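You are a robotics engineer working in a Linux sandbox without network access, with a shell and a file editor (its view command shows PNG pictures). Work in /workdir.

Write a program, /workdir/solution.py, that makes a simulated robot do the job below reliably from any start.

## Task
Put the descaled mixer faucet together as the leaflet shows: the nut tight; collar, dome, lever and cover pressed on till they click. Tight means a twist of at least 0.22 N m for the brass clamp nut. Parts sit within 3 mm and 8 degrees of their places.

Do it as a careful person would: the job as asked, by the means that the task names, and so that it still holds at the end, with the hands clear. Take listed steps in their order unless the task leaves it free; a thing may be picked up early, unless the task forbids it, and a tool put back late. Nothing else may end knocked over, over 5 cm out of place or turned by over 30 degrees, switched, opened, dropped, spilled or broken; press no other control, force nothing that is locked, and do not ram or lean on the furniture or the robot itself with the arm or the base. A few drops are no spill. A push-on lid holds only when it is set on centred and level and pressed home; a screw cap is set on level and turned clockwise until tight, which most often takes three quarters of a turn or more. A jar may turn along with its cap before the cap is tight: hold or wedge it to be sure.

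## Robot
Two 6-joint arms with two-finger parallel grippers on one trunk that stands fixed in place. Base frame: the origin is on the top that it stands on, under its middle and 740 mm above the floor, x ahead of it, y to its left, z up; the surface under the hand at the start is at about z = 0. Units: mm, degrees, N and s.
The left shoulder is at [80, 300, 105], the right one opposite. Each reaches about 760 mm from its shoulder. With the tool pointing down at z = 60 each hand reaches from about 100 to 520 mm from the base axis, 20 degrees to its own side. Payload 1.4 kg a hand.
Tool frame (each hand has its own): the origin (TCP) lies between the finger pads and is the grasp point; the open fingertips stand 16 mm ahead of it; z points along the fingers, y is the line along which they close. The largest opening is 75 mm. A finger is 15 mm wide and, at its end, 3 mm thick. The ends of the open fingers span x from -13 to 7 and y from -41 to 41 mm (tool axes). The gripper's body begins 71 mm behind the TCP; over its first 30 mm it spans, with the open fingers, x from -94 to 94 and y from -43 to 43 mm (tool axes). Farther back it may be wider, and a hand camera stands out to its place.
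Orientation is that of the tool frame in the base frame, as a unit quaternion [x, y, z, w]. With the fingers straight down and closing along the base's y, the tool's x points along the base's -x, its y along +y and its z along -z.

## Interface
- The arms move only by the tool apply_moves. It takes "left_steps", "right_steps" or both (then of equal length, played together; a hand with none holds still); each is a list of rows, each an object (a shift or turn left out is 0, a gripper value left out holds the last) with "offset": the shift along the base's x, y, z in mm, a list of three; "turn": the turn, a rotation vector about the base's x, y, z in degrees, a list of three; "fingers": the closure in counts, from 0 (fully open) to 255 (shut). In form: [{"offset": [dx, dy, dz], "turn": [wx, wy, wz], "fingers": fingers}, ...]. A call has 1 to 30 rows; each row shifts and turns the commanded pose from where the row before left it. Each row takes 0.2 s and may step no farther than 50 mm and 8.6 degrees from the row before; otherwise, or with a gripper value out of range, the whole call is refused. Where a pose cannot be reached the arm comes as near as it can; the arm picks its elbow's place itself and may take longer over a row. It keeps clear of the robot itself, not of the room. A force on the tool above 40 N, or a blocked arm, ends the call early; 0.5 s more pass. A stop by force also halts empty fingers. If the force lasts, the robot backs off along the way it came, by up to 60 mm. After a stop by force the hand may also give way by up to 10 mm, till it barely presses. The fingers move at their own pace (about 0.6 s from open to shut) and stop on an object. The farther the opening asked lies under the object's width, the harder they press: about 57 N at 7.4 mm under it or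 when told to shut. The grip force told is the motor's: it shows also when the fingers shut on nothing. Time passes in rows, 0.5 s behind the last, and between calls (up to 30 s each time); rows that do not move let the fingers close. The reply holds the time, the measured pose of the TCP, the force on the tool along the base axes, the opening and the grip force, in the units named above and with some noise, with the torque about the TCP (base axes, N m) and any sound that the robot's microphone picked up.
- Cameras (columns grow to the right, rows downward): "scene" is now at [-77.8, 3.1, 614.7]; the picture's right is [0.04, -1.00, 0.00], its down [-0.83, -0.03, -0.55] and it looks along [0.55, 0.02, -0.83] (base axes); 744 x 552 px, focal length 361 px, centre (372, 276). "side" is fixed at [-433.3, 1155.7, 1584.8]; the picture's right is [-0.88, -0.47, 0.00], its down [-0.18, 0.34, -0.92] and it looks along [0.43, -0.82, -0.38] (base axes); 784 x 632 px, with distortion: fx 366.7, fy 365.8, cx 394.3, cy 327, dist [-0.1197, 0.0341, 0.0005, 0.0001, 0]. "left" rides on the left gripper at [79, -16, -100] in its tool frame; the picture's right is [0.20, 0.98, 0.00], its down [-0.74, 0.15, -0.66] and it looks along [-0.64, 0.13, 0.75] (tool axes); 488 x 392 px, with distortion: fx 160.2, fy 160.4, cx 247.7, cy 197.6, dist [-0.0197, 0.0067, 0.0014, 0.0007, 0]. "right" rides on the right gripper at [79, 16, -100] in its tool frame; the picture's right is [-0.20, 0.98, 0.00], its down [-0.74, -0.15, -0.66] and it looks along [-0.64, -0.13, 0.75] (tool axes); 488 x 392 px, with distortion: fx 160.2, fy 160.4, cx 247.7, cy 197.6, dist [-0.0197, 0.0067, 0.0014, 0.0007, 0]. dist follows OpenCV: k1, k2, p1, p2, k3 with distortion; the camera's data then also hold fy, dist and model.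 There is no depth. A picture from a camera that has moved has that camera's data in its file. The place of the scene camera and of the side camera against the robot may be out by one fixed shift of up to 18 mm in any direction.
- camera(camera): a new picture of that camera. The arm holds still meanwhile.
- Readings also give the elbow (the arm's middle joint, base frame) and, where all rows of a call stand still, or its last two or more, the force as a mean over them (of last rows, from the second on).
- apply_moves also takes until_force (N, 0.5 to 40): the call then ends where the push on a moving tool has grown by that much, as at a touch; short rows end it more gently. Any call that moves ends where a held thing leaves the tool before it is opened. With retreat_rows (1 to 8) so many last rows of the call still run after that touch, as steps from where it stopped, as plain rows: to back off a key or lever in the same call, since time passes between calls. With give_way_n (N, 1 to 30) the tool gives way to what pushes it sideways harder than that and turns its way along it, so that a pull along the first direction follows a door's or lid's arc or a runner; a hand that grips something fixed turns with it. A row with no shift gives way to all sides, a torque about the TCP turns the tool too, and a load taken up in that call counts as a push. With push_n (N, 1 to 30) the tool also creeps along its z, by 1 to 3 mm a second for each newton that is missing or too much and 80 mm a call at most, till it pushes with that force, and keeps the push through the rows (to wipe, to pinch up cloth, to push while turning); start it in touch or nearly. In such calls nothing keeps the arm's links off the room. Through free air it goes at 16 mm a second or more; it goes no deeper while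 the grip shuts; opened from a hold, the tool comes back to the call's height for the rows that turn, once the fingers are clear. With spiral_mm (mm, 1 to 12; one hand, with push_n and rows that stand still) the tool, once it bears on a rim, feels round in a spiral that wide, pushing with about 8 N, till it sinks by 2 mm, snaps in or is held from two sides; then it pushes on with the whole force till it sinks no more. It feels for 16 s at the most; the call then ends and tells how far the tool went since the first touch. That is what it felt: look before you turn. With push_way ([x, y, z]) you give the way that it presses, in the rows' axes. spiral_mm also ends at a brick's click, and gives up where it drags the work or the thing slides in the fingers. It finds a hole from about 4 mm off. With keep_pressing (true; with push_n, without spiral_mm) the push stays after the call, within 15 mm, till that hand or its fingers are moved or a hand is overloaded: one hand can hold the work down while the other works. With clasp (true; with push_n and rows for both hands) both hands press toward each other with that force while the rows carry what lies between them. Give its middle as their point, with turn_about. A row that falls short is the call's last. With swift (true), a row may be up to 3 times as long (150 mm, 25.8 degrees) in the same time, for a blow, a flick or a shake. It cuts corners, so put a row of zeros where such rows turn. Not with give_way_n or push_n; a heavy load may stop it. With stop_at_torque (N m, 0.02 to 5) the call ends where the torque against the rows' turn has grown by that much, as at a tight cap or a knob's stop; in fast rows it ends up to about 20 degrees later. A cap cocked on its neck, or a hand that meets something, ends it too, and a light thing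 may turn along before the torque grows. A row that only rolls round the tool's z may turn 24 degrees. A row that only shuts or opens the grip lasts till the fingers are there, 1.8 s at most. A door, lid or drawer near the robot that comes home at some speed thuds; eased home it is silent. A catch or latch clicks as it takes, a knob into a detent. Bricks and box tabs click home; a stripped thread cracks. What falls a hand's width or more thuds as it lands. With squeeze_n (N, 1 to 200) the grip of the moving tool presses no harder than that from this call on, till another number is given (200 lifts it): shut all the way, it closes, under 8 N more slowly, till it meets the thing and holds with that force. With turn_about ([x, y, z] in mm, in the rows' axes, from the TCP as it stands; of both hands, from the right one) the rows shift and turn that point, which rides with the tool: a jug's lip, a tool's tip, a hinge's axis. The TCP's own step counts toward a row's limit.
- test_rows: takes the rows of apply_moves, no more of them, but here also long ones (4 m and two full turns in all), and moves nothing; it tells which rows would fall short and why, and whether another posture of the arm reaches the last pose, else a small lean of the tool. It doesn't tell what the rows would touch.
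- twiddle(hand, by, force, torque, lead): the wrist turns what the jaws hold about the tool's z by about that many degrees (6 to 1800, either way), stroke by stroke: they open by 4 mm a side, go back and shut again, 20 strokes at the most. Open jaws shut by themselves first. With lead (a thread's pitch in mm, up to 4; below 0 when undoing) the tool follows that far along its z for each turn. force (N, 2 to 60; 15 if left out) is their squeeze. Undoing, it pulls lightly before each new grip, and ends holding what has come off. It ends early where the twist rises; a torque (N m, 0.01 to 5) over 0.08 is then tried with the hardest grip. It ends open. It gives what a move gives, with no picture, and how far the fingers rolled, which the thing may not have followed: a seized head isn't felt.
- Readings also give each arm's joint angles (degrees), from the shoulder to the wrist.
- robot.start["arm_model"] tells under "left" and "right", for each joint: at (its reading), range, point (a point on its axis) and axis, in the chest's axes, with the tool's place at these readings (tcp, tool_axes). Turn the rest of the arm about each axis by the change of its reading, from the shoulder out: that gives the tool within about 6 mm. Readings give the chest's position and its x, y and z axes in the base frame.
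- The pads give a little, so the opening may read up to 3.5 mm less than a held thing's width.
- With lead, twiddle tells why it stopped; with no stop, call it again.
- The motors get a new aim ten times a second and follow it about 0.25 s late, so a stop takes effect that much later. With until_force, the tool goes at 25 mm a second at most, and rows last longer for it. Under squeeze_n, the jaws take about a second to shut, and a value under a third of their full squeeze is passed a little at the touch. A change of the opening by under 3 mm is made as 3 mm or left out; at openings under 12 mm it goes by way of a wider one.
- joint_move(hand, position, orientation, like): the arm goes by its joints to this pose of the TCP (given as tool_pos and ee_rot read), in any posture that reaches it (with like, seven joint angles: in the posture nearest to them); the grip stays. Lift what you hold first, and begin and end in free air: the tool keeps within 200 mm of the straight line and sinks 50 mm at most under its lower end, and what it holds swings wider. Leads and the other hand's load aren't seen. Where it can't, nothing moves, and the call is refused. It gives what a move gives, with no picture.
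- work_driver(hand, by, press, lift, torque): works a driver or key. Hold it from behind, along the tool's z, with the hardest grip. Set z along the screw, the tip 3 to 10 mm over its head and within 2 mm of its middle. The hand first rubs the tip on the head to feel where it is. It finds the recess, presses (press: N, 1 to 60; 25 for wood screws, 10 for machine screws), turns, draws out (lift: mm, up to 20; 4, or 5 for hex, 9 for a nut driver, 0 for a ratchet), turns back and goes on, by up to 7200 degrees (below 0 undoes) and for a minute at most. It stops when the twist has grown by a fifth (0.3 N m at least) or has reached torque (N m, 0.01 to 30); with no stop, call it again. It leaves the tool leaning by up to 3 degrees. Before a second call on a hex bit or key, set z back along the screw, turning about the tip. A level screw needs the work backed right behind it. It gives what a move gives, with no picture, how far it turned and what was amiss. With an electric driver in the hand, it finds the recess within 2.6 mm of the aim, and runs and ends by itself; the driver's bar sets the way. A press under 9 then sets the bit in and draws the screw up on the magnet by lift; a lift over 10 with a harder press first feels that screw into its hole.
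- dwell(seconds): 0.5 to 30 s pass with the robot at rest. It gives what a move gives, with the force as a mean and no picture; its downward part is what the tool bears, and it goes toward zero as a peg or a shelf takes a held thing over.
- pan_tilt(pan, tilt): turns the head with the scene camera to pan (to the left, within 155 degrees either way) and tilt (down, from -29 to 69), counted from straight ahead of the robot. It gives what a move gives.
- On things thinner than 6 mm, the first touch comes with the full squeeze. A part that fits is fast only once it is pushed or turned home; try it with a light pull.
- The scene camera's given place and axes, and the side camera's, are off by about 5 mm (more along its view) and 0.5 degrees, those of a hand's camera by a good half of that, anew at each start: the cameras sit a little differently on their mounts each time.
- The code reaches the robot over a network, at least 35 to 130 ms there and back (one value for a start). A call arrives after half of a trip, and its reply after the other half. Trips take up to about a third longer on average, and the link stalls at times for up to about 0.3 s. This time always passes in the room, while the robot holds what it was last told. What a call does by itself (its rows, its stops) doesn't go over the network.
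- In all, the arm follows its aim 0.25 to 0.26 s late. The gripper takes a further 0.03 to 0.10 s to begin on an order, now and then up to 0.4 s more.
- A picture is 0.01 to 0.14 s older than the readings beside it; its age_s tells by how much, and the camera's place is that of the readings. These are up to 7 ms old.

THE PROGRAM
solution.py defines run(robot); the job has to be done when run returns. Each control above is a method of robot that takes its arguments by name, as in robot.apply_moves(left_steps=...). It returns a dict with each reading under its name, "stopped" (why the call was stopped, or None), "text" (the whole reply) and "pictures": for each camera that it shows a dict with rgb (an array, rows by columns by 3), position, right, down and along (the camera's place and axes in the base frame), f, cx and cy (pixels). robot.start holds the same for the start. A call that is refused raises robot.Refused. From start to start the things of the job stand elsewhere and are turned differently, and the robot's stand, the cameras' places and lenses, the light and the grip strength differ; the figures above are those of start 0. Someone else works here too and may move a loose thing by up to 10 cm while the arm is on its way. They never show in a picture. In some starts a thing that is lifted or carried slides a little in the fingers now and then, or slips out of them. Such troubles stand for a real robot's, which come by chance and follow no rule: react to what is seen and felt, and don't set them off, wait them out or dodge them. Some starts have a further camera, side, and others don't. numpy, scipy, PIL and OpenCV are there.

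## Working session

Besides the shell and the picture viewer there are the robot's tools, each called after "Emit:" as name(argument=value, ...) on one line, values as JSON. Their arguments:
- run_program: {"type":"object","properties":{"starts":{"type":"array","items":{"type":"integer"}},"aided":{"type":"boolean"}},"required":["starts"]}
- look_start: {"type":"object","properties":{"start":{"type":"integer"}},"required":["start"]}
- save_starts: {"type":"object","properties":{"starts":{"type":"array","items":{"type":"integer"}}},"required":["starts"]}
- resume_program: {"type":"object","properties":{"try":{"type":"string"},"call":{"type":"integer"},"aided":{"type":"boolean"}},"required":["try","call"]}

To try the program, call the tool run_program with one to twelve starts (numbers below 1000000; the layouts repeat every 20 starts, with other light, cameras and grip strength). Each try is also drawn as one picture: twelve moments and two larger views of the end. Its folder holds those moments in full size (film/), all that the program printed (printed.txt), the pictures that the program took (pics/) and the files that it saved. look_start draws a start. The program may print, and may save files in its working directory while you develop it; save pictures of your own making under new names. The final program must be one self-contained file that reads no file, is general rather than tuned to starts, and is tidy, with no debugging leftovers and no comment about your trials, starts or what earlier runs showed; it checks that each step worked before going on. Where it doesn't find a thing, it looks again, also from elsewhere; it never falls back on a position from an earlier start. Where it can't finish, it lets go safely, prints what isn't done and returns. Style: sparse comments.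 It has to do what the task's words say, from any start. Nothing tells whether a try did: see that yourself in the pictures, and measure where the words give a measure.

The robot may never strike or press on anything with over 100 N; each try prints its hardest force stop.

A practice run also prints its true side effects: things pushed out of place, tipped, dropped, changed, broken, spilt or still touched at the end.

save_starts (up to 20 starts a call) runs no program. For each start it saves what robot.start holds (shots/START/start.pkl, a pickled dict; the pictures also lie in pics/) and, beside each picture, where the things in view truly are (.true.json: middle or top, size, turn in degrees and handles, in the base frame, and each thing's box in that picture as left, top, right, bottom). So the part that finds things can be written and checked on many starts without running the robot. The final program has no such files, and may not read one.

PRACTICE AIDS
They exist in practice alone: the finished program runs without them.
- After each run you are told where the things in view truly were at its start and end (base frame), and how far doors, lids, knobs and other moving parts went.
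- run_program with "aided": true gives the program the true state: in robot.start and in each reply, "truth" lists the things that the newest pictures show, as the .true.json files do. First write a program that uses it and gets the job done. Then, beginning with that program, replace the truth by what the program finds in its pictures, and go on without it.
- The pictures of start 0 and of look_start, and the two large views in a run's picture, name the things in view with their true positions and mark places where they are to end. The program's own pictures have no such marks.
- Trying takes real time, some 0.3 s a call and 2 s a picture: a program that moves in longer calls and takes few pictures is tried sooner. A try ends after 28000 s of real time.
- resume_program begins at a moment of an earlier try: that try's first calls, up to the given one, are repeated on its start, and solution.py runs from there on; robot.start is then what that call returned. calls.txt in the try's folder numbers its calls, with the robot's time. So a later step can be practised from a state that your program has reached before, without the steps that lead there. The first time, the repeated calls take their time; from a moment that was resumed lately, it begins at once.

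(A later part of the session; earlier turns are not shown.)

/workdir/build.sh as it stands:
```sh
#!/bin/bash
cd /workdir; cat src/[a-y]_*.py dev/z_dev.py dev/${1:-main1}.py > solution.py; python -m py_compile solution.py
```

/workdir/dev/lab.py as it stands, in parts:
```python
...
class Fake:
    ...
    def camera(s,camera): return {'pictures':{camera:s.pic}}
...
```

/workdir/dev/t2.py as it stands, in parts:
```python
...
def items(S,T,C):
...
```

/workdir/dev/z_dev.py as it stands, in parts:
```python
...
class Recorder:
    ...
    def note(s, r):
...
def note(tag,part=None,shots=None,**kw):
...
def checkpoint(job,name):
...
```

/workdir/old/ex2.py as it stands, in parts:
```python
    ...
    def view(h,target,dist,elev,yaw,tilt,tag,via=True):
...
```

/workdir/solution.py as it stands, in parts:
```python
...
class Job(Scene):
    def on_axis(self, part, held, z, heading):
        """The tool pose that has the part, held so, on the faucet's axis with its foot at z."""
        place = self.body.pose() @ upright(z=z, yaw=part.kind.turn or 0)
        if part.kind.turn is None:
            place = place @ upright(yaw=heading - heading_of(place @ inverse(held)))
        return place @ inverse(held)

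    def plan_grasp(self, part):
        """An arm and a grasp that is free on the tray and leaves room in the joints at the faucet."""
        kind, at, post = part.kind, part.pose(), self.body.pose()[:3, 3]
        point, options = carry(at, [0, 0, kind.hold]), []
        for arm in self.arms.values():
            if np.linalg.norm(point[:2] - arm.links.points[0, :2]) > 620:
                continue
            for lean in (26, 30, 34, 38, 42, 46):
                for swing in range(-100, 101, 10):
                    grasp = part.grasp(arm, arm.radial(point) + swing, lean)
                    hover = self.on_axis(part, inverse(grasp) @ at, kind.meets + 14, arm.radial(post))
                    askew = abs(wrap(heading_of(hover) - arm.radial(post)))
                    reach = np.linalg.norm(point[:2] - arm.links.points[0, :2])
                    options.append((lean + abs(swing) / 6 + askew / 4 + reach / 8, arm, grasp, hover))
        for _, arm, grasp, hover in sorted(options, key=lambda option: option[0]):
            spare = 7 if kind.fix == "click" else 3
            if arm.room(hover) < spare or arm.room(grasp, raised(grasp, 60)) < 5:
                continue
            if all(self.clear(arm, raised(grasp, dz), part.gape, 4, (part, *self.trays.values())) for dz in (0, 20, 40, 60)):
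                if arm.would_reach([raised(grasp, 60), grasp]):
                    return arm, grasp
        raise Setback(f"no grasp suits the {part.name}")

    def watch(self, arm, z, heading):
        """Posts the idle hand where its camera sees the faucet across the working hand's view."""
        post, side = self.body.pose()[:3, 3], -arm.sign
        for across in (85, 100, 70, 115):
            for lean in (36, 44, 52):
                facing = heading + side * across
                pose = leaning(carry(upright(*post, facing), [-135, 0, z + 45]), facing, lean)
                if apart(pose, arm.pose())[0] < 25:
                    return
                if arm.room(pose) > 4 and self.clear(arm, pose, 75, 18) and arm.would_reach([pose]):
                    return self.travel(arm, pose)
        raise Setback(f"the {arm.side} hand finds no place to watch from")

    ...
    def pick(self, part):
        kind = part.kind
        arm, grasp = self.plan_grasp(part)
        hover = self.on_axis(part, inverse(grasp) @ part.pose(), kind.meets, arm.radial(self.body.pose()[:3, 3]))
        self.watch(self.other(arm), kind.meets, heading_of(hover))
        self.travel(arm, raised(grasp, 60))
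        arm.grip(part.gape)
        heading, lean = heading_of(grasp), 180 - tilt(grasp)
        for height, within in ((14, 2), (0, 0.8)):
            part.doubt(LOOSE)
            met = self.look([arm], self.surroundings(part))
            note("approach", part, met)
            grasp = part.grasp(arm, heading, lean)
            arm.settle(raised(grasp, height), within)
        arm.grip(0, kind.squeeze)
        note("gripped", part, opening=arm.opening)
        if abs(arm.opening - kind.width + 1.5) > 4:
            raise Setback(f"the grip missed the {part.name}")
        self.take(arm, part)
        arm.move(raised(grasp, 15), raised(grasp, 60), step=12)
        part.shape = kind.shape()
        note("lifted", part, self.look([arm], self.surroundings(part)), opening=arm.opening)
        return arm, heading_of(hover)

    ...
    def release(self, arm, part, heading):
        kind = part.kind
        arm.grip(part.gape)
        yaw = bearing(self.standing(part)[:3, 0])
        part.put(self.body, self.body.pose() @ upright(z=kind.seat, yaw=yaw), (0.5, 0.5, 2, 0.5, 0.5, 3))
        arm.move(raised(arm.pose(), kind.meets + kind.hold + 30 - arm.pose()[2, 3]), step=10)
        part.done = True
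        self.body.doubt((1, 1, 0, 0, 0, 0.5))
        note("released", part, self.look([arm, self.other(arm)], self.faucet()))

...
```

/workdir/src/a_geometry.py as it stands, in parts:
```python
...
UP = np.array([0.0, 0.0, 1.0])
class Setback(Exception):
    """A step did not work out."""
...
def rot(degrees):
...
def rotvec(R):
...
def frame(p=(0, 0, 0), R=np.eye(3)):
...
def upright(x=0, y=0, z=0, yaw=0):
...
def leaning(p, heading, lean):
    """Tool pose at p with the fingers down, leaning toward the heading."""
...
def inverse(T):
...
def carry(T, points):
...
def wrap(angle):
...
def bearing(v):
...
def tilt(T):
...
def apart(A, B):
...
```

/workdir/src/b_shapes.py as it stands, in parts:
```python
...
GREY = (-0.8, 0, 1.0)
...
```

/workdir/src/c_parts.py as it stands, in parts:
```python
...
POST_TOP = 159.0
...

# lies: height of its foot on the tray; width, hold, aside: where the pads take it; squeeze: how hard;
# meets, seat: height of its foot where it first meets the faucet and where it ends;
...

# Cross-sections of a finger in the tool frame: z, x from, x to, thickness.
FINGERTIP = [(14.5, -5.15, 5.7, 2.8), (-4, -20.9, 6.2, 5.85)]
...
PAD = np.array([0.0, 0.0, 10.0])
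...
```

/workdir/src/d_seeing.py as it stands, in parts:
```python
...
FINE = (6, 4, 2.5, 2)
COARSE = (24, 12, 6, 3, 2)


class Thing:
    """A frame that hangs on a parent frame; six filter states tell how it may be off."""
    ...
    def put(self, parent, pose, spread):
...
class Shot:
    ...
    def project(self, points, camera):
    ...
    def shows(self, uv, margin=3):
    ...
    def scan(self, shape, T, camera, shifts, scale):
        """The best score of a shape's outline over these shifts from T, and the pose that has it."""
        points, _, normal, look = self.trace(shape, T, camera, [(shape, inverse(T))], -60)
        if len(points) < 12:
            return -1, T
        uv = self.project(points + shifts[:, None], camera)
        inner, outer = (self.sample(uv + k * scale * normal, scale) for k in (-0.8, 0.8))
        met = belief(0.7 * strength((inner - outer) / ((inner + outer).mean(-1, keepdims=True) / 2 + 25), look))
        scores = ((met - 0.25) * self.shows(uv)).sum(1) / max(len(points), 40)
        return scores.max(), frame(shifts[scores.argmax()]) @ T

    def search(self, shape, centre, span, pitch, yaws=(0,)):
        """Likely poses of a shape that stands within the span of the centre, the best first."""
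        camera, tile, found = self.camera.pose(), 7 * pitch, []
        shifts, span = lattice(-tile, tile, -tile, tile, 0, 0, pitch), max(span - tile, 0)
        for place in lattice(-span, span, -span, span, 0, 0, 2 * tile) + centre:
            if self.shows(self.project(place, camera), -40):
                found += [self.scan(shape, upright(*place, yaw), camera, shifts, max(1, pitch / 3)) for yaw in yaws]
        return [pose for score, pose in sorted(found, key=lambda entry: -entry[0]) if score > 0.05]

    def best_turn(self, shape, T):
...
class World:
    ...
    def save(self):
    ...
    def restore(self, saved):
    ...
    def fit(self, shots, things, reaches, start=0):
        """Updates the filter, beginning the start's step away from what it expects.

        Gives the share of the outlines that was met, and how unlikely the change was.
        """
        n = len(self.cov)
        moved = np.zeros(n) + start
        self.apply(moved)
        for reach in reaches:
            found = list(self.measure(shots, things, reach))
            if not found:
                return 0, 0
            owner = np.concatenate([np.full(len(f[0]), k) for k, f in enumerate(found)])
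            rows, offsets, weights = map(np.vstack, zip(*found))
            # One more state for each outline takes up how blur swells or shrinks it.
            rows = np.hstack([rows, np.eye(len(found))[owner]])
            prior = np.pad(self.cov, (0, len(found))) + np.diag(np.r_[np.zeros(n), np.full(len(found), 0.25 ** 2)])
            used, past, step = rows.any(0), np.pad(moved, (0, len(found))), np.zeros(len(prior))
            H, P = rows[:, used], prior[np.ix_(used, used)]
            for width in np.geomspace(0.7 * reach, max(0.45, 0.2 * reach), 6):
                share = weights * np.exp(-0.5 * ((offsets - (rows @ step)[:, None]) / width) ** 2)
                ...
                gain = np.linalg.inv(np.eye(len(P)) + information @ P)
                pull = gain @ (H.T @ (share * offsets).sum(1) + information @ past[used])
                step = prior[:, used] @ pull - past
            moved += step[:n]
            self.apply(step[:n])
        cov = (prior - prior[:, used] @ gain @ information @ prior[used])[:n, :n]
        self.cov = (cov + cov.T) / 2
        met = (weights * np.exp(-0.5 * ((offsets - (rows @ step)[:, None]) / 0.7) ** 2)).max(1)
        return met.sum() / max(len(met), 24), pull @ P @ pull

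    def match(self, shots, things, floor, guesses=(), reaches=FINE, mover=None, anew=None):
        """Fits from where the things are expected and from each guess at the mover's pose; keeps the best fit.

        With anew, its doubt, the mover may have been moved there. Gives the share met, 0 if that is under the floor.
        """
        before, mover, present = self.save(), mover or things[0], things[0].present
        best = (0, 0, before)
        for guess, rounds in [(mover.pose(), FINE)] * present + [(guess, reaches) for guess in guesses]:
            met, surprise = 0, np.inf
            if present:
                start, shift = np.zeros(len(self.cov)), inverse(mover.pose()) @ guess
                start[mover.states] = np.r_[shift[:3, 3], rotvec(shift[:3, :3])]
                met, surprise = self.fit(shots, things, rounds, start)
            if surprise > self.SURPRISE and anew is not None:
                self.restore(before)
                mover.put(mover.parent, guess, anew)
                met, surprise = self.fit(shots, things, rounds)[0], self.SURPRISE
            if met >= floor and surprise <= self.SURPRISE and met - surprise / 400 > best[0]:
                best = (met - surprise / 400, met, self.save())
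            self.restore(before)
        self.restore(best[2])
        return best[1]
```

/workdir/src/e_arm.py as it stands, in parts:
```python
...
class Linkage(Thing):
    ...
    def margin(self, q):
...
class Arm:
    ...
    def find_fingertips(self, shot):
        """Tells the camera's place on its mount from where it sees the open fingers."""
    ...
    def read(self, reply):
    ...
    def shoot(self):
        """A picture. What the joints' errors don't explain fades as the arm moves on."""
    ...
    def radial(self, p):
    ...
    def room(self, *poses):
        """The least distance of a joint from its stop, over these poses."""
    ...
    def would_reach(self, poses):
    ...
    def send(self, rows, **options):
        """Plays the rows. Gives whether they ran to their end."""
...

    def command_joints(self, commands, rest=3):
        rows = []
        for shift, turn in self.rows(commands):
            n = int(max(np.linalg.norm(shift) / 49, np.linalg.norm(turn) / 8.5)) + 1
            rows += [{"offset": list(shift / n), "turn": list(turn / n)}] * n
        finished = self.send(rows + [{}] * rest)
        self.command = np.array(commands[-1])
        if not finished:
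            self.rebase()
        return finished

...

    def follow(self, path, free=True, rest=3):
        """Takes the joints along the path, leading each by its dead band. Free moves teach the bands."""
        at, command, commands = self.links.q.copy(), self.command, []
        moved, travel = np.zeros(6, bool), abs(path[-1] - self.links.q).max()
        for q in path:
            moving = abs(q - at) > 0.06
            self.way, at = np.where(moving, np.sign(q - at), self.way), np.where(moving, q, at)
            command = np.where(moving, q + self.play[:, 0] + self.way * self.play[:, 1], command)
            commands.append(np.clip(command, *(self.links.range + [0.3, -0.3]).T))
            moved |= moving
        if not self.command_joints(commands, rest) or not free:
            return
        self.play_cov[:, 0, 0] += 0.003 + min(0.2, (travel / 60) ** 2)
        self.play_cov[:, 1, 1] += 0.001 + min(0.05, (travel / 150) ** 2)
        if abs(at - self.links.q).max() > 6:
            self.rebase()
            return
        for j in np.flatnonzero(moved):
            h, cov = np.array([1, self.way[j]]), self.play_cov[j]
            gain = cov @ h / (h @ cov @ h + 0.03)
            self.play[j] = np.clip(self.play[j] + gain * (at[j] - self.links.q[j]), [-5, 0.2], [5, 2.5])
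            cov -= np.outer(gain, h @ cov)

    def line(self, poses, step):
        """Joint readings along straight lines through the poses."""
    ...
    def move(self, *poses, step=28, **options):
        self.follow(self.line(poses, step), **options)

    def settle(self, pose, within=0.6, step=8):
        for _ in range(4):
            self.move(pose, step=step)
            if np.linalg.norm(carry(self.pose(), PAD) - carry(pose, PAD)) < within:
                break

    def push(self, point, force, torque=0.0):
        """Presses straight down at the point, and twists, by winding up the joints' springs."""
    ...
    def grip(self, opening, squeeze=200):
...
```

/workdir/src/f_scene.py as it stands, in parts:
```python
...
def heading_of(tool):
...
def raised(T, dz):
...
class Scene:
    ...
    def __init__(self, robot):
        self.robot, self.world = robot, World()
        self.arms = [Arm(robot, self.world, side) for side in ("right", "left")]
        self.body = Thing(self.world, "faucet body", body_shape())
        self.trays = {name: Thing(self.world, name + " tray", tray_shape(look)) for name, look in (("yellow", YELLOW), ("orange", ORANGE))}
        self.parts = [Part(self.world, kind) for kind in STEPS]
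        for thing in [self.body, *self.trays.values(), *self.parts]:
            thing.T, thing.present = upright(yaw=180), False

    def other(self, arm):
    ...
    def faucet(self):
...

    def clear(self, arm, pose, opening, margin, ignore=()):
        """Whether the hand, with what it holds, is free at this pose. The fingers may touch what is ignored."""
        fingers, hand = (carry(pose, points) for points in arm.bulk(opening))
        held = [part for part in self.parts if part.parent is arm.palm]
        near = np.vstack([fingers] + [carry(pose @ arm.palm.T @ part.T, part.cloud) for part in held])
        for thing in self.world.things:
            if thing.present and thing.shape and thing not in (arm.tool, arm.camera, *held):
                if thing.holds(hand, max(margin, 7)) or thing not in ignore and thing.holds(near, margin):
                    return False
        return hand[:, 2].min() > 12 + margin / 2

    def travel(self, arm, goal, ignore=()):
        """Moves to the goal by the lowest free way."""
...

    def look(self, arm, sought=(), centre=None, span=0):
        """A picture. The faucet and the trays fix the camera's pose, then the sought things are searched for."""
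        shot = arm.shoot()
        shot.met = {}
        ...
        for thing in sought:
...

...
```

View /tmp/a.png

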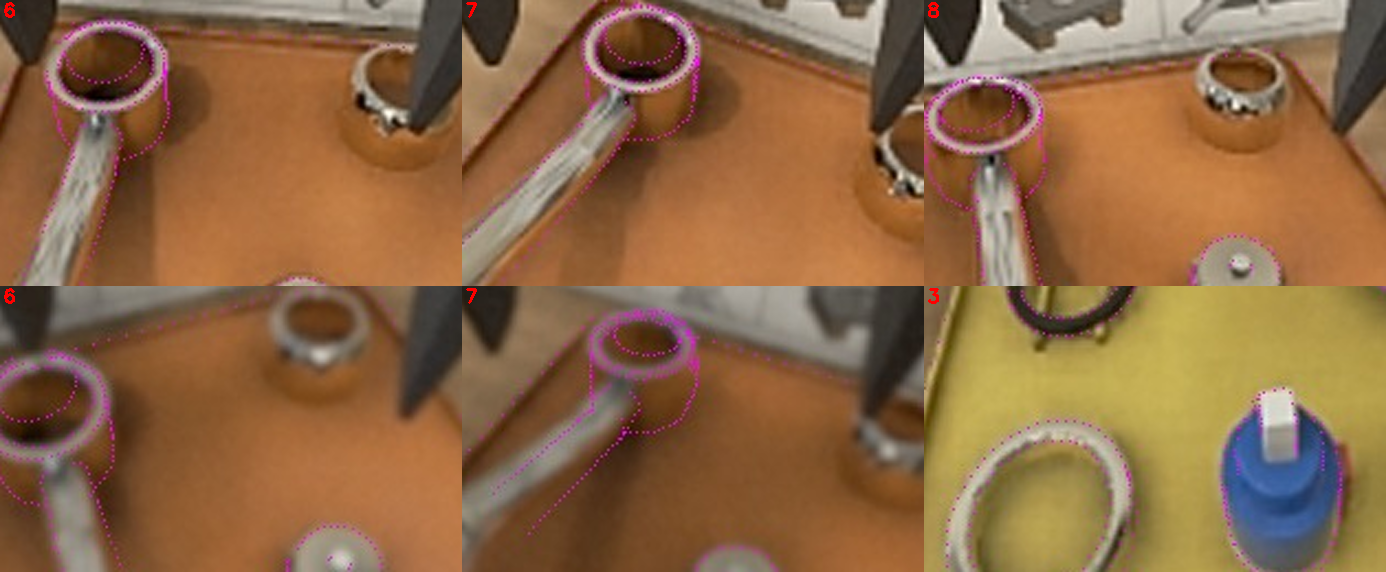

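```bash
cd /workdir && python - <<'E'
p='src/d_seeing.py'; s=open(p).read()
s=s.replace("scores = ((met - 0.25) * self.shows(uv)).sum(1) / max(len(points), 40)","scores = ((met - CHANCE) * self.shows(uv)).sum(1)")
s=s.replace("if score > 0.05]","if score > 2]").replace("return -1, T","return 0, T")
s=s.replace("COARSE = (24, 12, 6, 3, 2)\n","COARSE = (24, 12, 6, 3, 2)\n# The share of an outline that meets edges by chance.\nCHANCE = 0.25\n")
s=s.replace("Gives the share of the outlines that was met, and how unlikely the change was.","Gives the share of the outlines that was met, their number of points, and how unlikely the change was.")
s=s.replace("return 0, 0\n","return 0, 0, 0\n").replace("return met.sum() / max(len(met), 24), pull @ P @ pull","return met.sum() / max(len(met), 24), len(met), pull @ P @ pull")
a=s.index('    def match(')
s=s[:a]+'''    def match(self, shots, things, floor, guesses=(), reaches=FINE, mover=None, anew=None, allowed=lambda: True):
        """Fits from where the things are expected and from each guess at the mover's pose; keeps the best fit.

        With anew, its doubt, the mover may also have been moved there. Gives the share met, 0 if under the floor.
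        """
        before, mover = self.save(), mover or things[0]
        best, trials = (0, 0, before), [(guess, reaches, anew) for guess in guesses if anew]
        if mover.present:
            trials += [(mover.pose(), FINE, None)] + [(guess, reaches, None) for guess in guesses if apart(guess, mover.pose())[0] < 60]
        for guess, rounds, doubt in trials:
            if doubt:
                mover.put(mover.parent, guess, doubt)
            start, shift = np.zeros(len(self.cov)), inverse(mover.pose()) @ guess
            start[mover.states] = np.r_[shift[:3, 3], rotvec(shift[:3, :3])]
            met, points, surprise = self.fit(shots, things, rounds, start)
            evidence = points * (met - CHANCE - (self.SURPRISE if doubt else surprise) / 400)
            if met >= floor and surprise < self.SURPRISE and evidence > best[0] and allowed():
                best = (evidence, met, self.save())
            self.restore(before)
        self.restore(best[2])
        return best[1]

'''
open(p,'w').write(s)

p='src/e_arm.py'; s=open(p).read()
s=s.replace("def command_joints(self, commands, rest=3):","def command_joints(self, commands, rest=3, **options):").replace("self.send(rows + [{}] * rest)","self.send(rows + [{}] * rest, **options)")
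s=s.replace("def follow(self, path, free=True, rest=3):","def follow(self, path, free=True, **options):")
s=s.replace('''        if not self.command_joints(commands, rest) or not free:
            return
''','''        finished = self.command_joints(commands, **options)
        if finished and free:
            self.learn(at, moved, travel)
        return finished

    def learn(self, aim, moved, travel):
''').replace("if abs(at - self.links.q).max() > 6:","if abs(aim - self.links.q).max() > 6:").replace("gain * (at[j] - self.links.q[j])","gain * (aim[j] - self.links.q[j])")
s=s.replace("        self.follow(self.line(poses, step), **options)","        return self.follow(self.line(poses, step), **options)")
s=s.replace("if np.linalg.norm(carry(self.pose(), PAD) - carry(pose, PAD)) < within:","if np.linalg.norm((carry(self.pose(), PAD) - carry(pose, PAD)) * [1, 1, 0.5]) < within:")
open(p,'w').write(s)

p='src/f_scene.py'; s=open(p).read()
a=s.index('    def look(self, arm')
s=s[:a]+'''    def look(self, arm, anchors):
        """A picture, in which the anchors fix the camera's pose."""
        shot = arm.shoot()
        shot.met = {}
        for thing in anchors:
            if thing.present:
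                group = self.faucet() if thing is self.body else [thing]
                shot.met[thing] = (self.world.match([shot], group, 0.6) or self.locate(shot, thing, thing.pose()[:3, 3], 120)
                                   or self.world.match([shot], group, 0.5, [thing.pose()], COARSE))
        return shot

    def locate(self, shot, thing, centre, span):
        """Searches one picture for the thing. Gives the share of its outline that was met, or 0."""
        yaw = bearing(thing.pose()[:3, 0])
        if not isinstance(thing, Part):
            poses = shot.search(thing.shape, [*centre[:2], 0], span, 12, yaw + np.arange(-90, 90, 10))
            poses = [pose for pose in poses if shot.shows(shot.project(pose[:3, 3], shot.camera.pose()), 50)][:3]
            group = self.faucet() if thing is self.body else [thing]
            return poses and self.world.match([shot], group, 0.5, poses, COARSE, anew=(30, 30, 0.1, 0.03, 0.03, 10)) or 0

        def vacant(pose):
            return all(apart(pose, part.pose())[0] > 28 for part in self.parts if part.present and part is not thing)

        hub = [piece for piece in thing.shape if isinstance(piece, Tube) or isinstance(piece, Rim) and piece.r > 5]
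        poses = [pose for pose in shot.search(hub, [*centre[:2], thing.kind.lies], span, 3, [yaw]) if vacant(pose)][:3]
        if thing.kind.turn is not None:
            poses = [shot.best_turn(thing.shape, pose) for pose in poses]
        return self.world.match([shot], [thing], thing.kind.shows, poses, anew=(8, 8, 2, 0.2, 0.2, 8), allowed=lambda: vacant(thing.pose()))

    def go_and_see(self, arm, point, swings=(0, 30, -30, 60, -60)):
        """Brings the hand's camera over the point. Gives whether it could."""
        for swing in swings:
            for lean in (6, 16, 26, 36):
                heading = arm.radial(point) + swing
                pose = leaning(carry(upright(*point[:2], 0, heading), [25 - 4.8 * lean, 0, 195]), heading, lean)
                if arm.room(pose) > 3 and self.clear(arm, pose, 75, 12) and arm.would_reach([pose]):
                    self.travel(arm, pose)
                    return True
        return False

    def find(self, things, centre, span):
        """Looks around the centre, from ever other places, until all the things are seen."""
        for swings in ((0, 30, -30, 60, -60), (45, 70), (-45, -70)):
            for offset in ((0, 0), (0, -0.55), (0, 0.55), (0.45, 0), (-0.45, 0)):
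                point = centre[:2] + span * np.array(offset)
                arm = self.arms[int(point[1] > 0)]
                if self.go_and_see(arm, point, swings):
                    shot = self.look(arm, [anchor for anchor in self.anchors if anchor not in things])
                    for thing in things:
                        shot.met[thing] = self.locate(shot, thing, centre, span)
                    note("find", None, [shot], joints=arm.links.T)
                    things = [thing for thing in things if not shot.met[thing]]
                    if not things:
                        return
        raise Setback(f"the {things[0].name} is nowhere to be seen")

    def survey(self):
        ahead = np.array([330.0, 0.0])
        for arm in self.arms:
            arm.find_fingertips(Shot(self.robot.start["pictures"][arm.side], arm.camera))
            arm.move(leaning(arm.pose()[:3, 3] + [-20, 0, 70], heading_of(arm.pose()), 16))
        self.find([self.body], ahead, 300)
        for arm in self.arms:
            self.go_and_see(arm, self.body.pose()[:2, 3] + [0, 70 * arm.sign])
            note("tie", None, [self.look(arm, [self.body])], joints=arm.links.T)
        for (name, tray), arm in zip(self.trays.items(), self.arms):
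            self.find([tray], ahead + [0, 290 * arm.sign], 350)
            self.find([part for part in self.parts if part.kind.tray == name], tray.pose()[:2, 3], 140)


'''
s=s.replace('''        for thing in [self.body, *self.trays.values(), *self.parts]:
''','''        self.anchors = [self.body, *self.trays.values()]
        for thing in self.anchors + self.parts:
''')
open(p,'w').write(s)

p='src/c_parts.py'; s=open(p).read()
a=s.index('# lies: height'); b=s.index('# Cross-sections')
s=s[:a]+'''# shows: the least share of its outline that counts as seen; lies: height of its foot on the tray;
# width, hold, aside: where the pads take it; squeeze: how hard;
# meets, seat: height of its foot where it first meets the faucet and where it ends;
# turn: its direction from the faucet's front, if that matters; fix: how it is made fast.
Kind = namedtuple("Kind", "name shape tray shows lies width hold aside squeeze meets seat turn fix")
STEPS = [
    Kind("white glide ring", glide_shape, "yellow", 0.6, 12, 53, 2.5, 0, 8, POST_TOP, 75.3, None, "slide"),
    Kind("black seal ring", seal_shape, "yellow", 0.6, 12, 4.8, 6, 24.3, 15, POST_TOP, 80.3, None, "drop"),
    Kind("spout", spout_shape, "orange", 0.38, 4, 53, 17, 0, 200, POST_TOP, 86, -55, "rest"),
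    Kind("black seal ring", seal_shape, "yellow", 0.6, 12, 4.8, 6, 24.3, 15, POST_TOP, 125.3, None, "drop"),
    Kind("white glide ring", glide_shape, "yellow", 0.6, 12, 53, 2.5, 0, 8, POST_TOP, 130.3, None, "slide"),
    Kind("collar", collar_shape, "yellow", 0.42, 4, 55, 10, 0, 200, POST_TOP, 136, None, "click"),
    Kind("cartridge", cartridge_shape, "yellow", 0.42, 4, 24.6, 46.5, 0, 30, POST_TOP, 125, 0, "key"),
    Kind("nut", nut_shape, "yellow", 0.5, 4, 48, 11, 0, 200, POST_TOP, 147, None, "screw"),
    Kind("dome", dome_shape, "orange", 0.38, 4, 55, 11.5, 0, 200, 166, 146, None, "click"),
    Kind("lever", lever_shape, "orange", 0.38, 4, 38, 11.5, 0, 200, 198, 182, 0, "click"),
    Kind("cover", cover_shape, "orange", 0.6, 4, 22, 9.5, 0, 200, 214, 208, None, "click"),
]

'''+s[b:]
open(p,'w').write(s)
E
cat > src/g_job.py <<'E'
# ---------------------------------------------------------------- the job

# Doubts: of a part on its tray, of a part just gripped, and of one that may have slid in the grip.
LOOSE = (3, 3, 1, 0.1, 0.1, 3)
GRIPPED = (1.2, 0.3, 1.2, 0.5, 1.5, 0.5)
SLID = (4, 0.3, 4, 2, 8, 2)


class Job(Scene):
    def standing(self, part):
        return inverse(self.body.pose()) @ part.pose()

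    def on_axis(self, part, held, z, heading, twist=0):
        """The tool pose that has the part, held so, on the faucet's axis with its foot at z."""
        place = self.body.pose() @ upright(z=z, yaw=(part.kind.turn or 0) + twist)
        if part.kind.turn is None:
            place = place @ upright(yaw=heading - heading_of(place @ inverse(held)))
        return place @ inverse(held)

    def target(self, arm, part, z, heading, twist=0):
        return self.on_axis(part, arm.palm.T @ part.T, z, heading, twist)

    # Choosing how to take a part

    def plan_grasp(self, part):
        """An arm and a grasp that is free on the tray and leaves room in the joints at the faucet, or None."""
        kind, at, post = part.kind, part.pose(), self.body.pose()[:3, 3]
        options = []
        for arm in self.arms:
            reach = np.linalg.norm(at[:2, 3] - arm.links.points[0, :2])
            for lean in (26, 30, 34, 38, 42, 46) if reach < 620 else ():
                for swing in range(-100, 101, 10):
                    grasp = part.grasp(arm, arm.radial(at[:3, 3]) + swing, lean)
                    hover = self.on_axis(part, inverse(grasp) @ at, kind.meets + 14, arm.radial(post))
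                    askew = abs(wrap(heading_of(hover) - arm.radial(post)))
                    cost = lean + abs(swing) / 6 + askew / 4 + reach / 8
                    if kind.name == "spout":
                        # Seen along its pipe, it would hide the post.
                        cost += max(0, 25 - abs(wrap(heading_of(grasp) - bearing(-at[:3, 0])))) / 1.5
                    if askew < (40 if kind.fix == "key" else 70):
                        options.append((cost, arm, grasp, hover))
        for _, arm, grasp, hover in sorted(options, key=lambda option: option[0]):
            seated = raised(hover, kind.seat - kind.meets - 14)
            if arm.room(hover) < (7 if kind.fix == "click" else 4) or not self.graspable(arm, part, grasp):
                continue
            if (kind.fix == "drop" or self.clear(arm, seated, part.gape, 4, self.faucet(), [self.other(arm)])) and arm.would_reach([raised(grasp, 60), grasp]):
                return arm, grasp
        return None

    def graspable(self, arm, part, grasp):
        return arm.room(grasp, raised(grasp, 60)) > 5 and all(
            self.clear(arm, raised(grasp, dz), part.gape, 4, (part, *self.trays.values()), [self.other(arm)]) for dz in (0, 20, 40, 60))

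    def turn_on_tray(self, part):
        """Turns a part where it stands, so that a grasp will suit the faucet."""
        point, post = part.pose()[:3, 3], self.body.pose()[:3, 3]
        arm = self.arms[int(point[1] > 0)]
        wanted = wrap(part.kind.turn - bearing(self.standing(part)[:3, 0]) - arm.radial(post) + arm.radial(point))
        for by in wanted * np.array([1, 0.8, 0.6, 0.4]):
            for middle in sorted(range(-90, 91, 15), key=abs):
                headings = arm.radial(point) + middle + np.linspace(-by / 2, by / 2, 7)
                arc = [part.grasp(arm, heading, 6) for heading in headings]
                if all(self.graspable(arm, part, pose) for pose in arc) and arm.would_reach([raised(arc[0], 60), *arc]):
                    self.take(arm, part, arc[0])
                    arm.move(*[raised(part.grasp(arm, heading, 6), 5) for heading in headings], step=10)
                    return self.set_down(arm, part, point[2])
        raise Setback(f"the {part.name} can't be turned")

    def watch(self, arm, z, heading):
        """Posts the idle hand where its camera sees the faucet across the working hand's view."""
        post = self.body.pose()[:3, 3]
        for across in (85, 100, 70, 115):
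            for lean in (36, 44, 52):
                facing = heading - arm.sign * across
                pose = leaning(carry(upright(*post, facing), [-135, 0, z + 45]), facing, lean)
                if apart(pose, arm.pose())[0] < 25:
                    return
                if arm.room(pose) > 4 and self.clear(arm, pose, 75, 18, absent=[self.other(arm)]) and arm.would_reach([pose]):
                    return self.travel(arm, pose)
        raise Setback(f"the {arm.side} hand finds no place to watch from")

    def withdraw(self, arm):
        self.travel(arm, leaning([290, 320 * arm.sign, 210], 0, 20))

    # Handling

    def take(self, arm, part, grasp):
        """Closes in on the part under the hand's camera and grips it."""
        kind, heading, lean = part.kind, heading_of(grasp), 180 - tilt(grasp)
        self.travel(arm, raised(grasp, 60))
        for height, within in ((16, 2), (0, 0.8)):
            expected = part.pose()
            part.doubt(LOOSE)
            shot = self.look(arm, [self.trays[kind.tray]])
            shot.met[part] = self.locate(shot, part, expected[:3, 3], 110)
            note("approach", part, [shot])
            if not shot.met[part] or max(apart(expected, part.pose())) > 15:
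                part.present = shot.met[part] > 0
                raise Setback(f"the {part.name} is not where it was")
            grasp = part.grasp(arm, heading, lean)
            arm.grip(part.gape)
            arm.settle(raised(grasp, height), within)
        arm.grip(0, kind.squeeze)
        note("gripped", part, opening=arm.opening)
        if not -min(5, kind.width / 2) < arm.opening - kind.width < 2.5:
            raise Setback(f"the grip missed the {part.name}")
        held = inverse(arm.pose()) @ part.pose()
        held[1, 3] -= carry(held, [0, 0, kind.hold])[1] + arm.sign * kind.aside
        arm.palm.put(arm.tool, arm.pose() @ frame(PAD), GRIPPED)
        part.put(arm.palm, arm.pose() @ held, (0, 0, 0, 0, 0, 2))

    def set_down(self, arm, part, z):
        arm.move(raised(arm.pose(), z - 1 - part.pose()[2, 3]), step=4, free=False)
        arm.grip(part.gape)
        at = part.pose()
        part.put(None, upright(*at[:2, 3], z, bearing(at[:3, 0])), LOOSE)
        part.shape = part.kind.shape(GREY)
        arm.move(raised(arm.pose(), 60))
        arm.grip(75)

    def pick(self, part):
        for _ in range(3):
            plan = self.plan_grasp(part)
            if plan or part.kind.fix != "key":
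                break
            self.turn_on_tray(part)
        if not plan:
            raise Setback(f"no grasp suits the {part.name}")
        arm, grasp = plan
        heading = heading_of(self.on_axis(part, inverse(grasp) @ part.pose(), part.kind.meets, arm.radial(self.body.pose()[:3, 3])))
        note("plan", part, arm=arm.side, heading=heading_of(grasp), lean=180 - tilt(grasp), post=heading)
        self.watch(self.other(arm), part.kind.meets, heading)
        self.take(arm, part, grasp)
        arm.move(raised(arm.pose(), 15), raised(arm.pose(), 60), step=12)
        part.shape = part.kind.shape()
        shot = self.look(arm, [])
        shot.met[part] = self.in_hand(arm, part, [shot])
        note("lifted", part, [shot], opening=arm.opening)
        return arm, heading

    def in_hand(self, arm, part, shots):
        """Fits the held part, which may have slid or swung in the grip."""
        guesses = [arm.palm.pose() @ frame(shift, rot([0, pitch, 0])) for shift in ((0, 0, 0), (0, 0, 5)) for pitch in (-9, 0, 9)]
        return self.world.match(shots, [part], 0.3, guesses, mover=arm.palm, anew=SLID)

    def see_both(self, arm):
        shots = [self.look(each, [self.body]) for each in (arm, self.other(arm))]
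        if not any(shot.met[self.body] for shot in shots):
            raise Setback("the faucet is out of sight")
        return shots

    def align(self, arm, part, heading, gaps=(9, 5, 4)):
        for gap in gaps:
            shots = self.see_both(arm)
            shots[0].met[part] = self.in_hand(arm, part, shots)
            note("align", part, shots)
            arm.settle(self.target(arm, part, part.kind.meets + gap, heading), 0.6, 4)

    def lower(self, arm, part, heading, z, twist=0):
        """Lowers the part along the axis. Gives the height that it reached."""
        start = self.standing(part)[2, 3]
        arm.move(*[self.target(arm, part, h, heading, twist) for h in np.linspace(start, z, int(abs(start - z) / 10) + 2)[1:]], step=3, free=False)
        note("lowered", part, to=z, force=arm.force, opening=arm.opening)
        return self.standing(part)[2, 3]

    def press(self, arm, part, forces):
        heard = arm.heard
        point = carry(part.pose(), [0, 0, part.kind.hold])
        for force in forces:
            arm.push(point, force)
            note("pressed", part, n=force, force=arm.force, limit=arm.links.margin(arm.command))
            if arm.heard > heard:
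                break
        arm.push(point, 0)
        return arm.heard > heard

    def release(self, arm, part):
        kind = part.kind
        arm.grip(part.gape)
        yaw = bearing(self.standing(part)[:3, 0])
        part.put(self.body, self.body.pose() @ upright(z=kind.seat, yaw=yaw), (0.5, 0.5, 2, 0.5, 0.5, 3))
        arm.move(raised(arm.pose(), kind.meets + kind.hold + 30 - arm.pose()[2, 3]), step=10)
        arm.grip(75)
        self.body.doubt((1, 1, 0, 0, 0, 0.5))
        shots = self.see_both(arm)
        shots[0].met[part] = self.world.match(shots, [part], 0.2)
        note("released", part, shots)
        part.done = True

    def hook_on(self, arm, part, heading):
        """Dips the free side of a ring held by its wall, and draws it against the post."""
        level = self.target(arm, part, part.kind.meets + 3.5, heading)
        pad, across = carry(level, PAD), arm.sign * level[:3, 1]
        dipped = frame(pad) @ frame(R=rot(7 * np.cross(across, UP))) @ frame(-pad) @ level
        arm.move(frame(-1.5 * across + 3 * UP) @ dipped, frame(-1.5 * across) @ dipped, step=3)
        arm.settle(frame(1.3 * across) @ dipped, 0.8, 2)
        note("hooked", part)

    def fit_part(self, part):
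        kind = part.kind
        arm, heading = self.pick(part)
        self.travel(arm, self.target(arm, part, kind.meets + 14, heading))
        self.align(arm, part, heading)
        if kind.fix == "slide":
            self.lower(arm, part, heading, kind.meets - 8)
            self.lower(arm, part, heading, kind.seat + 8)
        elif kind.fix == "drop":
            self.hook_on(arm, part, heading)
        else:
            self.lower(arm, part, heading, max(kind.meets - 10, kind.seat))
            self.lower(arm, part, heading, kind.seat - 2)
            if kind.fix == "click":
                self.press(arm, part, (5, 10, 15, 20, 25, 30))
        self.release(arm, part)


E
python - <<'E'
p='/workdir/src/f_scene.py'; s=open(p).read()
s=s.replace('''    def clear(self, arm, pose, opening, margin, ignore=()):
        """Whether the hand, with what it holds, is free at this pose. The fingers may touch what is ignored."""
''','''    def clear(self, arm, pose, opening, margin, ignore=(), absent=()):
        """Whether the hand, with what it holds, is free at this pose. The fingers may touch what is ignored."""
        away = [thing for each in (arm, *absent) for thing in (each.tool, each.camera)]
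''').replace("thing not in (arm.tool, arm.camera, *held):","thing not in away + held:")
open(p,'w').write(s)
E
cat > dev/main1.py <<'E'
def main(job):
    job.survey(); checkpoint(job,'s')
    for k,p in enumerate(job.parts[:6]): job.fit_part(p); checkpoint(job,k)
    p=job.parts[6]; arm,heading=job.pick(p); job.travel(arm,job.target(arm,p,p.kind.meets+14,heading)); job.align(arm,p,heading); checkpoint(job,'6a')
E
./build.sh main3
```

```text
(no output)
```

Emit:
run_program(starts=[1,5,19], aided=true)

```text
start 1: the program ran to its end; ended at 36 s after 34 calls; force stops 0; side effects: none; picture: runs/013_start1/film.png
truly, at the start (base frame, mm): faucet body middle [387.0, -27.0, 80.0], turned -80.0 degrees; white glide ring middle [438.0, -251.0, 15.0], turned -84.0 degrees; black seal ring middle [453.0, -390.0, 15.0], turned -84.0 degrees; swivel spout middle [370.0, 295.0, 39.0], turned -90.0 degrees; black seal ring middle [353.0, -261.0, 15.0], turned -84.0 degrees; white glide ring middle [369.0, -400.0, 15.0], turned -84.0 degrees; blue mixer cartridge middle [270.0, -347.0, 41.0], turned 6.0 degrees; chrome collar middle [267.0, -270.0, 10.0], turned -84.0 degrees; brass clamp nut middle [282.0, -419.0, 18.0], turned -84.0 degrees; chrome dome middle [451.0, 160.0, 21.0], turned -90.0 degrees; mixer lever middle [308.0, 205.0, 20.0], turned -90.0 degrees; yellow tray middle [361.0, -330.0, 6.0], turned -84.0 degrees; orange tray middle [363.0, 230.0, 17.0], turned -90.0 degrees; faucet leaflet middle [620.0, 235.0, 133.0], turned -89.0 degrees; label feeder middle [366.0, 500.0, -262.0], turned -90.0 degrees
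truly, at the end (base frame, mm): faucet body middle [387.0, -27.0, 80.0], turned -80.0 degrees; white glide ring middle [438.0, -251.0, 15.0], turned -84.0 degrees; black seal ring middle [453.0, -390.0, 15.0], turned -84.0 degrees; swivel spout middle [370.0, 295.0, 39.0], turned -90.0 degrees; black seal ring middle [353.0, -261.0, 15.0], turned -84.0 degrees; white glide ring middle [369.0, -400.0, 15.0], turned -84.0 degrees; blue mixer cartridge middle [270.0, -347.0, 41.0], turned 6.0 degrees; chrome collar middle [267.0, -270.0, 10.0], turned -84.0 degrees; brass clamp nut middle [282.0, -419.0, 18.0], turned -84.0 degrees; chrome dome middle [451.0, 160.0, 21.0], turned -90.0 degrees; mixer lever middle [308.0, 205.0, 20.0], turned -90.0 degrees; grey screw cover middle [278.0, 142.0, 10.0], turned -90.0 degrees; yellow tray middle [361.0, -330.0, 6.0], turned -84.0 degrees; orange tray middle [363.0, 230.0, 17.0], turned -90.0 degrees; faucet leaflet middle [620.0, 235.0, 133.0], turned -89.0 degrees

start 5: the program ran to its end; ended at 34 s after 34 calls; force stops 0; side effects: none; picture: runs/013_start5/film.png
truly, at the start (base frame, mm): faucet body middle [301.0, 66.0, 80.0], turned -102.0 degrees; white glide ring middle [364.0, -155.0, 15.0], turned -90.0 degrees; black seal ring middle [363.0, -295.0, 15.0], turned -90.0 degrees; swivel spout middle [272.0, 393.0, 39.0], turned -90.0 degrees; white glide ring middle [278.0, -295.0, 15.0], turned -90.0 degrees; blue mixer cartridge middle [187.0, -231.0, 41.0], turned 0.0 degrees; chrome collar middle [192.0, -155.0, 10.0], turned -90.0 degrees; brass clamp nut middle [190.0, -305.0, 18.0], turned -90.0 degrees; chrome dome middle [352.0, 258.0, 21.0], turned -90.0 degrees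; mixer lever middle [209.0, 303.0, 20.0], turned -90.0 degrees; faucet leaflet middle [531.0, 362.0, 133.0], turned -90.0 degrees; yellow tray middle [279.0, -225.0, 6.0], turned -90.0 degrees; orange tray middle [264.0, 328.0, 17.0], turned -90.0 degrees
truly, at the end (base frame, mm): faucet body middle [301.0, 66.0, 80.0], turned -102.0 degrees; white glide ring middle [364.0, -155.0, 15.0], turned -90.0 degrees; black seal ring middle [363.0, -295.0, 15.0], turned -90.0 degrees; swivel spout middle [272.0, 393.0, 39.0], turned -90.0 degrees; black seal ring middle [279.0, -155.0, 15.0], turned -90.0 degrees; white glide ring middle [278.0, -295.0, 15.0], turned -90.0 degrees; blue mixer cartridge middle [187.0, -231.0, 41.0], turned 0.0 degrees; chrome collar middle [192.0, -155.0, 10.0], turned -90.0 degrees; brass clamp nut middle [190.0, -305.0, 18.0], turned -90.0 degrees; chrome dome middle [352.0, 258.0, 21.0], turned -90.0 degrees; mixer lever middle [209.0, 303.0, 20.0], turned -90.0 degrees; grey screw cover middle [179.0, 240.0, 10.0], turned -90.0 degrees; yellow tray middle [279.0, -225.0, 6.0], turned -90.0 degrees; orange tray middle [264.0, 328.0, 17.0], turned -90.0 degrees; faucet leaflet middle [531.0, 362.0, 133.0], turned -90.0 degrees

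start 19: the program ran to its end; ended at 57 s after 50 calls; force stops 0; side effects: none; picture: runs/013_start19/film.png
truly, at the start (base frame, mm): faucet body middle [320.0, -138.0, 80.0], turned -85.0 degrees; white glide ring middle [416.0, -349.0, 15.0], turned -92.0 degrees; black seal ring middle [411.0, -489.0, 15.0], turned -92.0 degrees; swivel spout middle [320.0, 195.0, 39.0], turned -90.0 degrees; black seal ring middle [331.0, -346.0, 15.0], turned -92.0 degrees; white glide ring middle [327.0, -486.0, 15.0], turned -92.0 degrees; blue mixer cartridge middle [237.0, -419.0, 41.0], turned -2.0 degrees; chrome collar middle [244.0, -343.0, 10.0], turned -92.0 degrees; brass clamp nut middle [238.0, -493.0, 18.0], turned -92.0 degrees; chrome dome middle [401.0, 60.0, 21.0], turned -90.0 degrees; mixer lever middle [258.0, 105.0, 20.0], turned -90.0 degrees; yellow tray middle [329.0, -416.0, 6.0], turned -92.0 degrees; orange tray middle [313.0, 130.0, 17.0], turned -90.0 degrees; faucet leaflet middle [573.0, 129.0, 133.0], turned -93.0 degrees
truly, at the end (base frame, mm): faucet body middle [320.0, -138.0, 80.0], turned -85.0 degrees; white glide ring middle [416.0, -349.0, 15.0], turned -92.0 degrees; black seal ring middle [411.0, -489.0, 15.0], turned -92.0 degrees; swivel spout middle [320.0, 195.0, 39.0], turned -90.0 degrees; black seal ring middle [331.0, -346.0, 15.0], turned -92.0 degrees; white glide ring middle [327.0, -486.0, 15.0], turned -92.0 degrees; blue mixer cartridge middle [237.0, -419.0, 41.0], turned -2.0 degrees; chrome collar middle [244.0, -343.0, 10.0], turned -92.0 degrees; brass clamp nut middle [238.0, -493.0, 18.0], turned -92.0 degrees; chrome dome middle [401.0, 60.0, 21.0], turned -90.0 degrees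; mixer lever middle [258.0, 105.0, 20.0], turned -90.0 degrees; grey screw cover middle [228.0, 42.0, 10.0], turned -90.0 degrees; yellow tray middle [329.0, -416.0, 6.0], turned -92.0 degrees; orange tray middle [313.0, 130.0, 17.0], turned -90.0 degrees; faucet leaflet middle [573.0, 129.0, 133.0], turned -93.0 degrees
```

```bash
cd /workdir && for s in 1 5 19; do cut -c1-260 runs/013_start$s/log.txt; done
```

```text
[6] find | body.76(16,1,0,2) #1 joints=[ 0.1 -0.  -0.  -2.8  2.5 -0.3]
[10] tie | body.77(17,-8,0,-2) #2 joints=[-0.2 -0.2  0.1 -2.6  3.2  2.7]
[14] tie | body.78(11,0,0,0) #3 joints=[ 0.4 -0.1 -0.2 -2.7  1.  -0.9]
[18] find | body.77(12,1,0,0) yell.62(11,-1,0,0) #4 joints=[ 0.7 -0.1  0.1 -2.7  2.5  2.1]
[22] find | body.71(10,-1,0,0) yell.61(8,-1,0,0) WR.88(9,-2,0) BR.90(10,-1,-2) BR.79(10,-3,-1) WR.88(11,-2,-1) coll.63(8,-1,3) cart.52(9,-1,1,1) nut.68(8,-1,1) #5 joints=[ 0.6 -0.4  0.4 -2.5  2.5  2.2]
[26] find | body.74(11,-2,0,0) oran.71(11,-1,0,0) #6 joints=[ 0.4  0.3 -0.7 -2.5  0.7 -1.1]
[30] find | body.77(10,-2,0,0) yell.62(8,-2,0,0) oran.70(10,-1,0,0) spou.55(17,0,-2,0) leve.63(14,-2,-3,0) cove.96(12,-1,0) #7 joints=[ 0.4  0.2 -0.8 -2.2  0.8 -0.8]
[34] find | body.79(11,-2,0,0) oran.74(11,-1,0,-1) dome.47(13,-2,0) #8 joints=[ 0.5  0.3 -0.9 -2.3  0.7 -0.8]
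wall 52 cpu 13
[6] find | body.63(-11,0,0,2) #1 joints=[ 0.   0.5  0.3  2.1  0.9 -0.1]
[10] tie | body.72(-12,4,0,1) #2 joints=[0.6 0.4 0.4 1.9 1.1 1. ]
[14] tie | body.77(5,-3,0,-2) #3 joints=[ 1.5 -0.6 -0.1 -2.9  0.2 -0.7]
[18] find | body.00 yell.67(-5,-12,0,-2) #4 joints=[-1.6  0.6  0.1  1.8  1.2  1.6]
[22] find | body.69(2,-6,0,-2) yell.57(-9,-7,0,-2) WR.91(-10,-7,-1) BR.78(-6,-7,-1) BR.76(-11,-10,-2) WR.91(-5,-10,0) coll.54(-6,-4,2) cart.55(-9,-4,2,-3) nut.71(-11,-3,1) #5 joints=[-1.8 -0.2  1.1  2.   0.6  1.4]
[26] find | body.76(5,-9,0,-2) oran.69(46,-9,0,-2) #6 joints=[ 2.7 -0.5  0.1 -3.8  0.7  0.6]
[30] find | body.76(6,-10,0,-2) oran.61(48,-10,0,-2) spou.57(22,-10,0,-3) dome.49(15,-12,0) leve.65(17,-7,0,-3) #7 joints=[ 2.6 -0.3 -0.  -3.9  0.6  0.4]
[34] find | body.76(5,-10,0,-2) yell.53(-8,-10,0,-3) oran.69(48,-10,0,-3) cove.82(14,-3,0) #8 joints=[ 2.6 -0.1 -0.2 -3.9  0.5  0.2]
wall 51 cpu 13
[6] find | body.64(0,8,0,2) #1 joints=[-0.2  0.4  0.2 -0.  -2.3  0.6]
[10] tie | body.73(-2,4,0,0) #2 joints=[-0.7  0.1  0.4  0.2 -2.5  1.1]
[14] tie | body.72(3,-3,0,-1) #3 joints=[ 1.6 -0.4 -0.  -2.2  2.1 -2.2]
[18] find | body.75(1,-3,0,-1) yell.59(-4,-3,0,-1) #4 joints=[-2.1 -0.   0.6  0.2 -2.7  1.3]
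[22] find | body.00 yell.61(-7,-4,0,-1) WR.90(-3,-6,-1) BR.93(-4,-4,-1) BR.79(-8,-6,-1) WR.90(-8,-4,0) coll.81(-5,-2,2) cart.62(-7,-1,0,-1) nut.74(-8,-1,0) #5 joints=[-2.2 -0.2  0.8  0.2 -2.8  1.5]
[26] find | body.00 oran.55(26,0,0,-2) #6 joints=[ 1.6 -0.4  0.1 -2.6  1.6 -3.1]
[30] find | body.65(0,-5,0,-2) oran.62(6,-2,0,-2) spou.48(11,-4,-1,2) leve.56(7,-2,-2,-1) cove.93(4,-1,0) #7 joints=[ 1.8 -0.3 -0.1 -2.4  1.8 -2.6]
[34] find | body.62(1,-5,0,-2) oran.62(7,-2,0,-2) #8 joints=[ 1.7 -0.2 -0.2 -2.5  1.9 -2.7]
[38] find | body.66(0,-5,0,-2) oran.63(6,-2,0,-2) #9 joints=[ 1.6 -0.4 -0.  -2.4  1.7 -2.8]
[42] find | body.63(0,-4,0,-2) yell.56(-7,-4,0,-1) oran.64(6,-2,0,-2) #10 joints=[ 1.6 -0.3 -0.1 -2.4  1.7 -2.8]
[46] find | body.68(0,-5,0,-2) oran.65(7,-2,0,-2) #11 joints=[ 1.5 -0.1 -0.2 -2.4  1.6 -3. ]
[50] find | body.62(0,-4,0,-2) oran.62(7,-2,0,-2) dome.40(7,-5,0) #12 joints=[ 1.7 -0.1 -0.3 -2.3  1.9 -2.8]
wall 76 cpu 17
```

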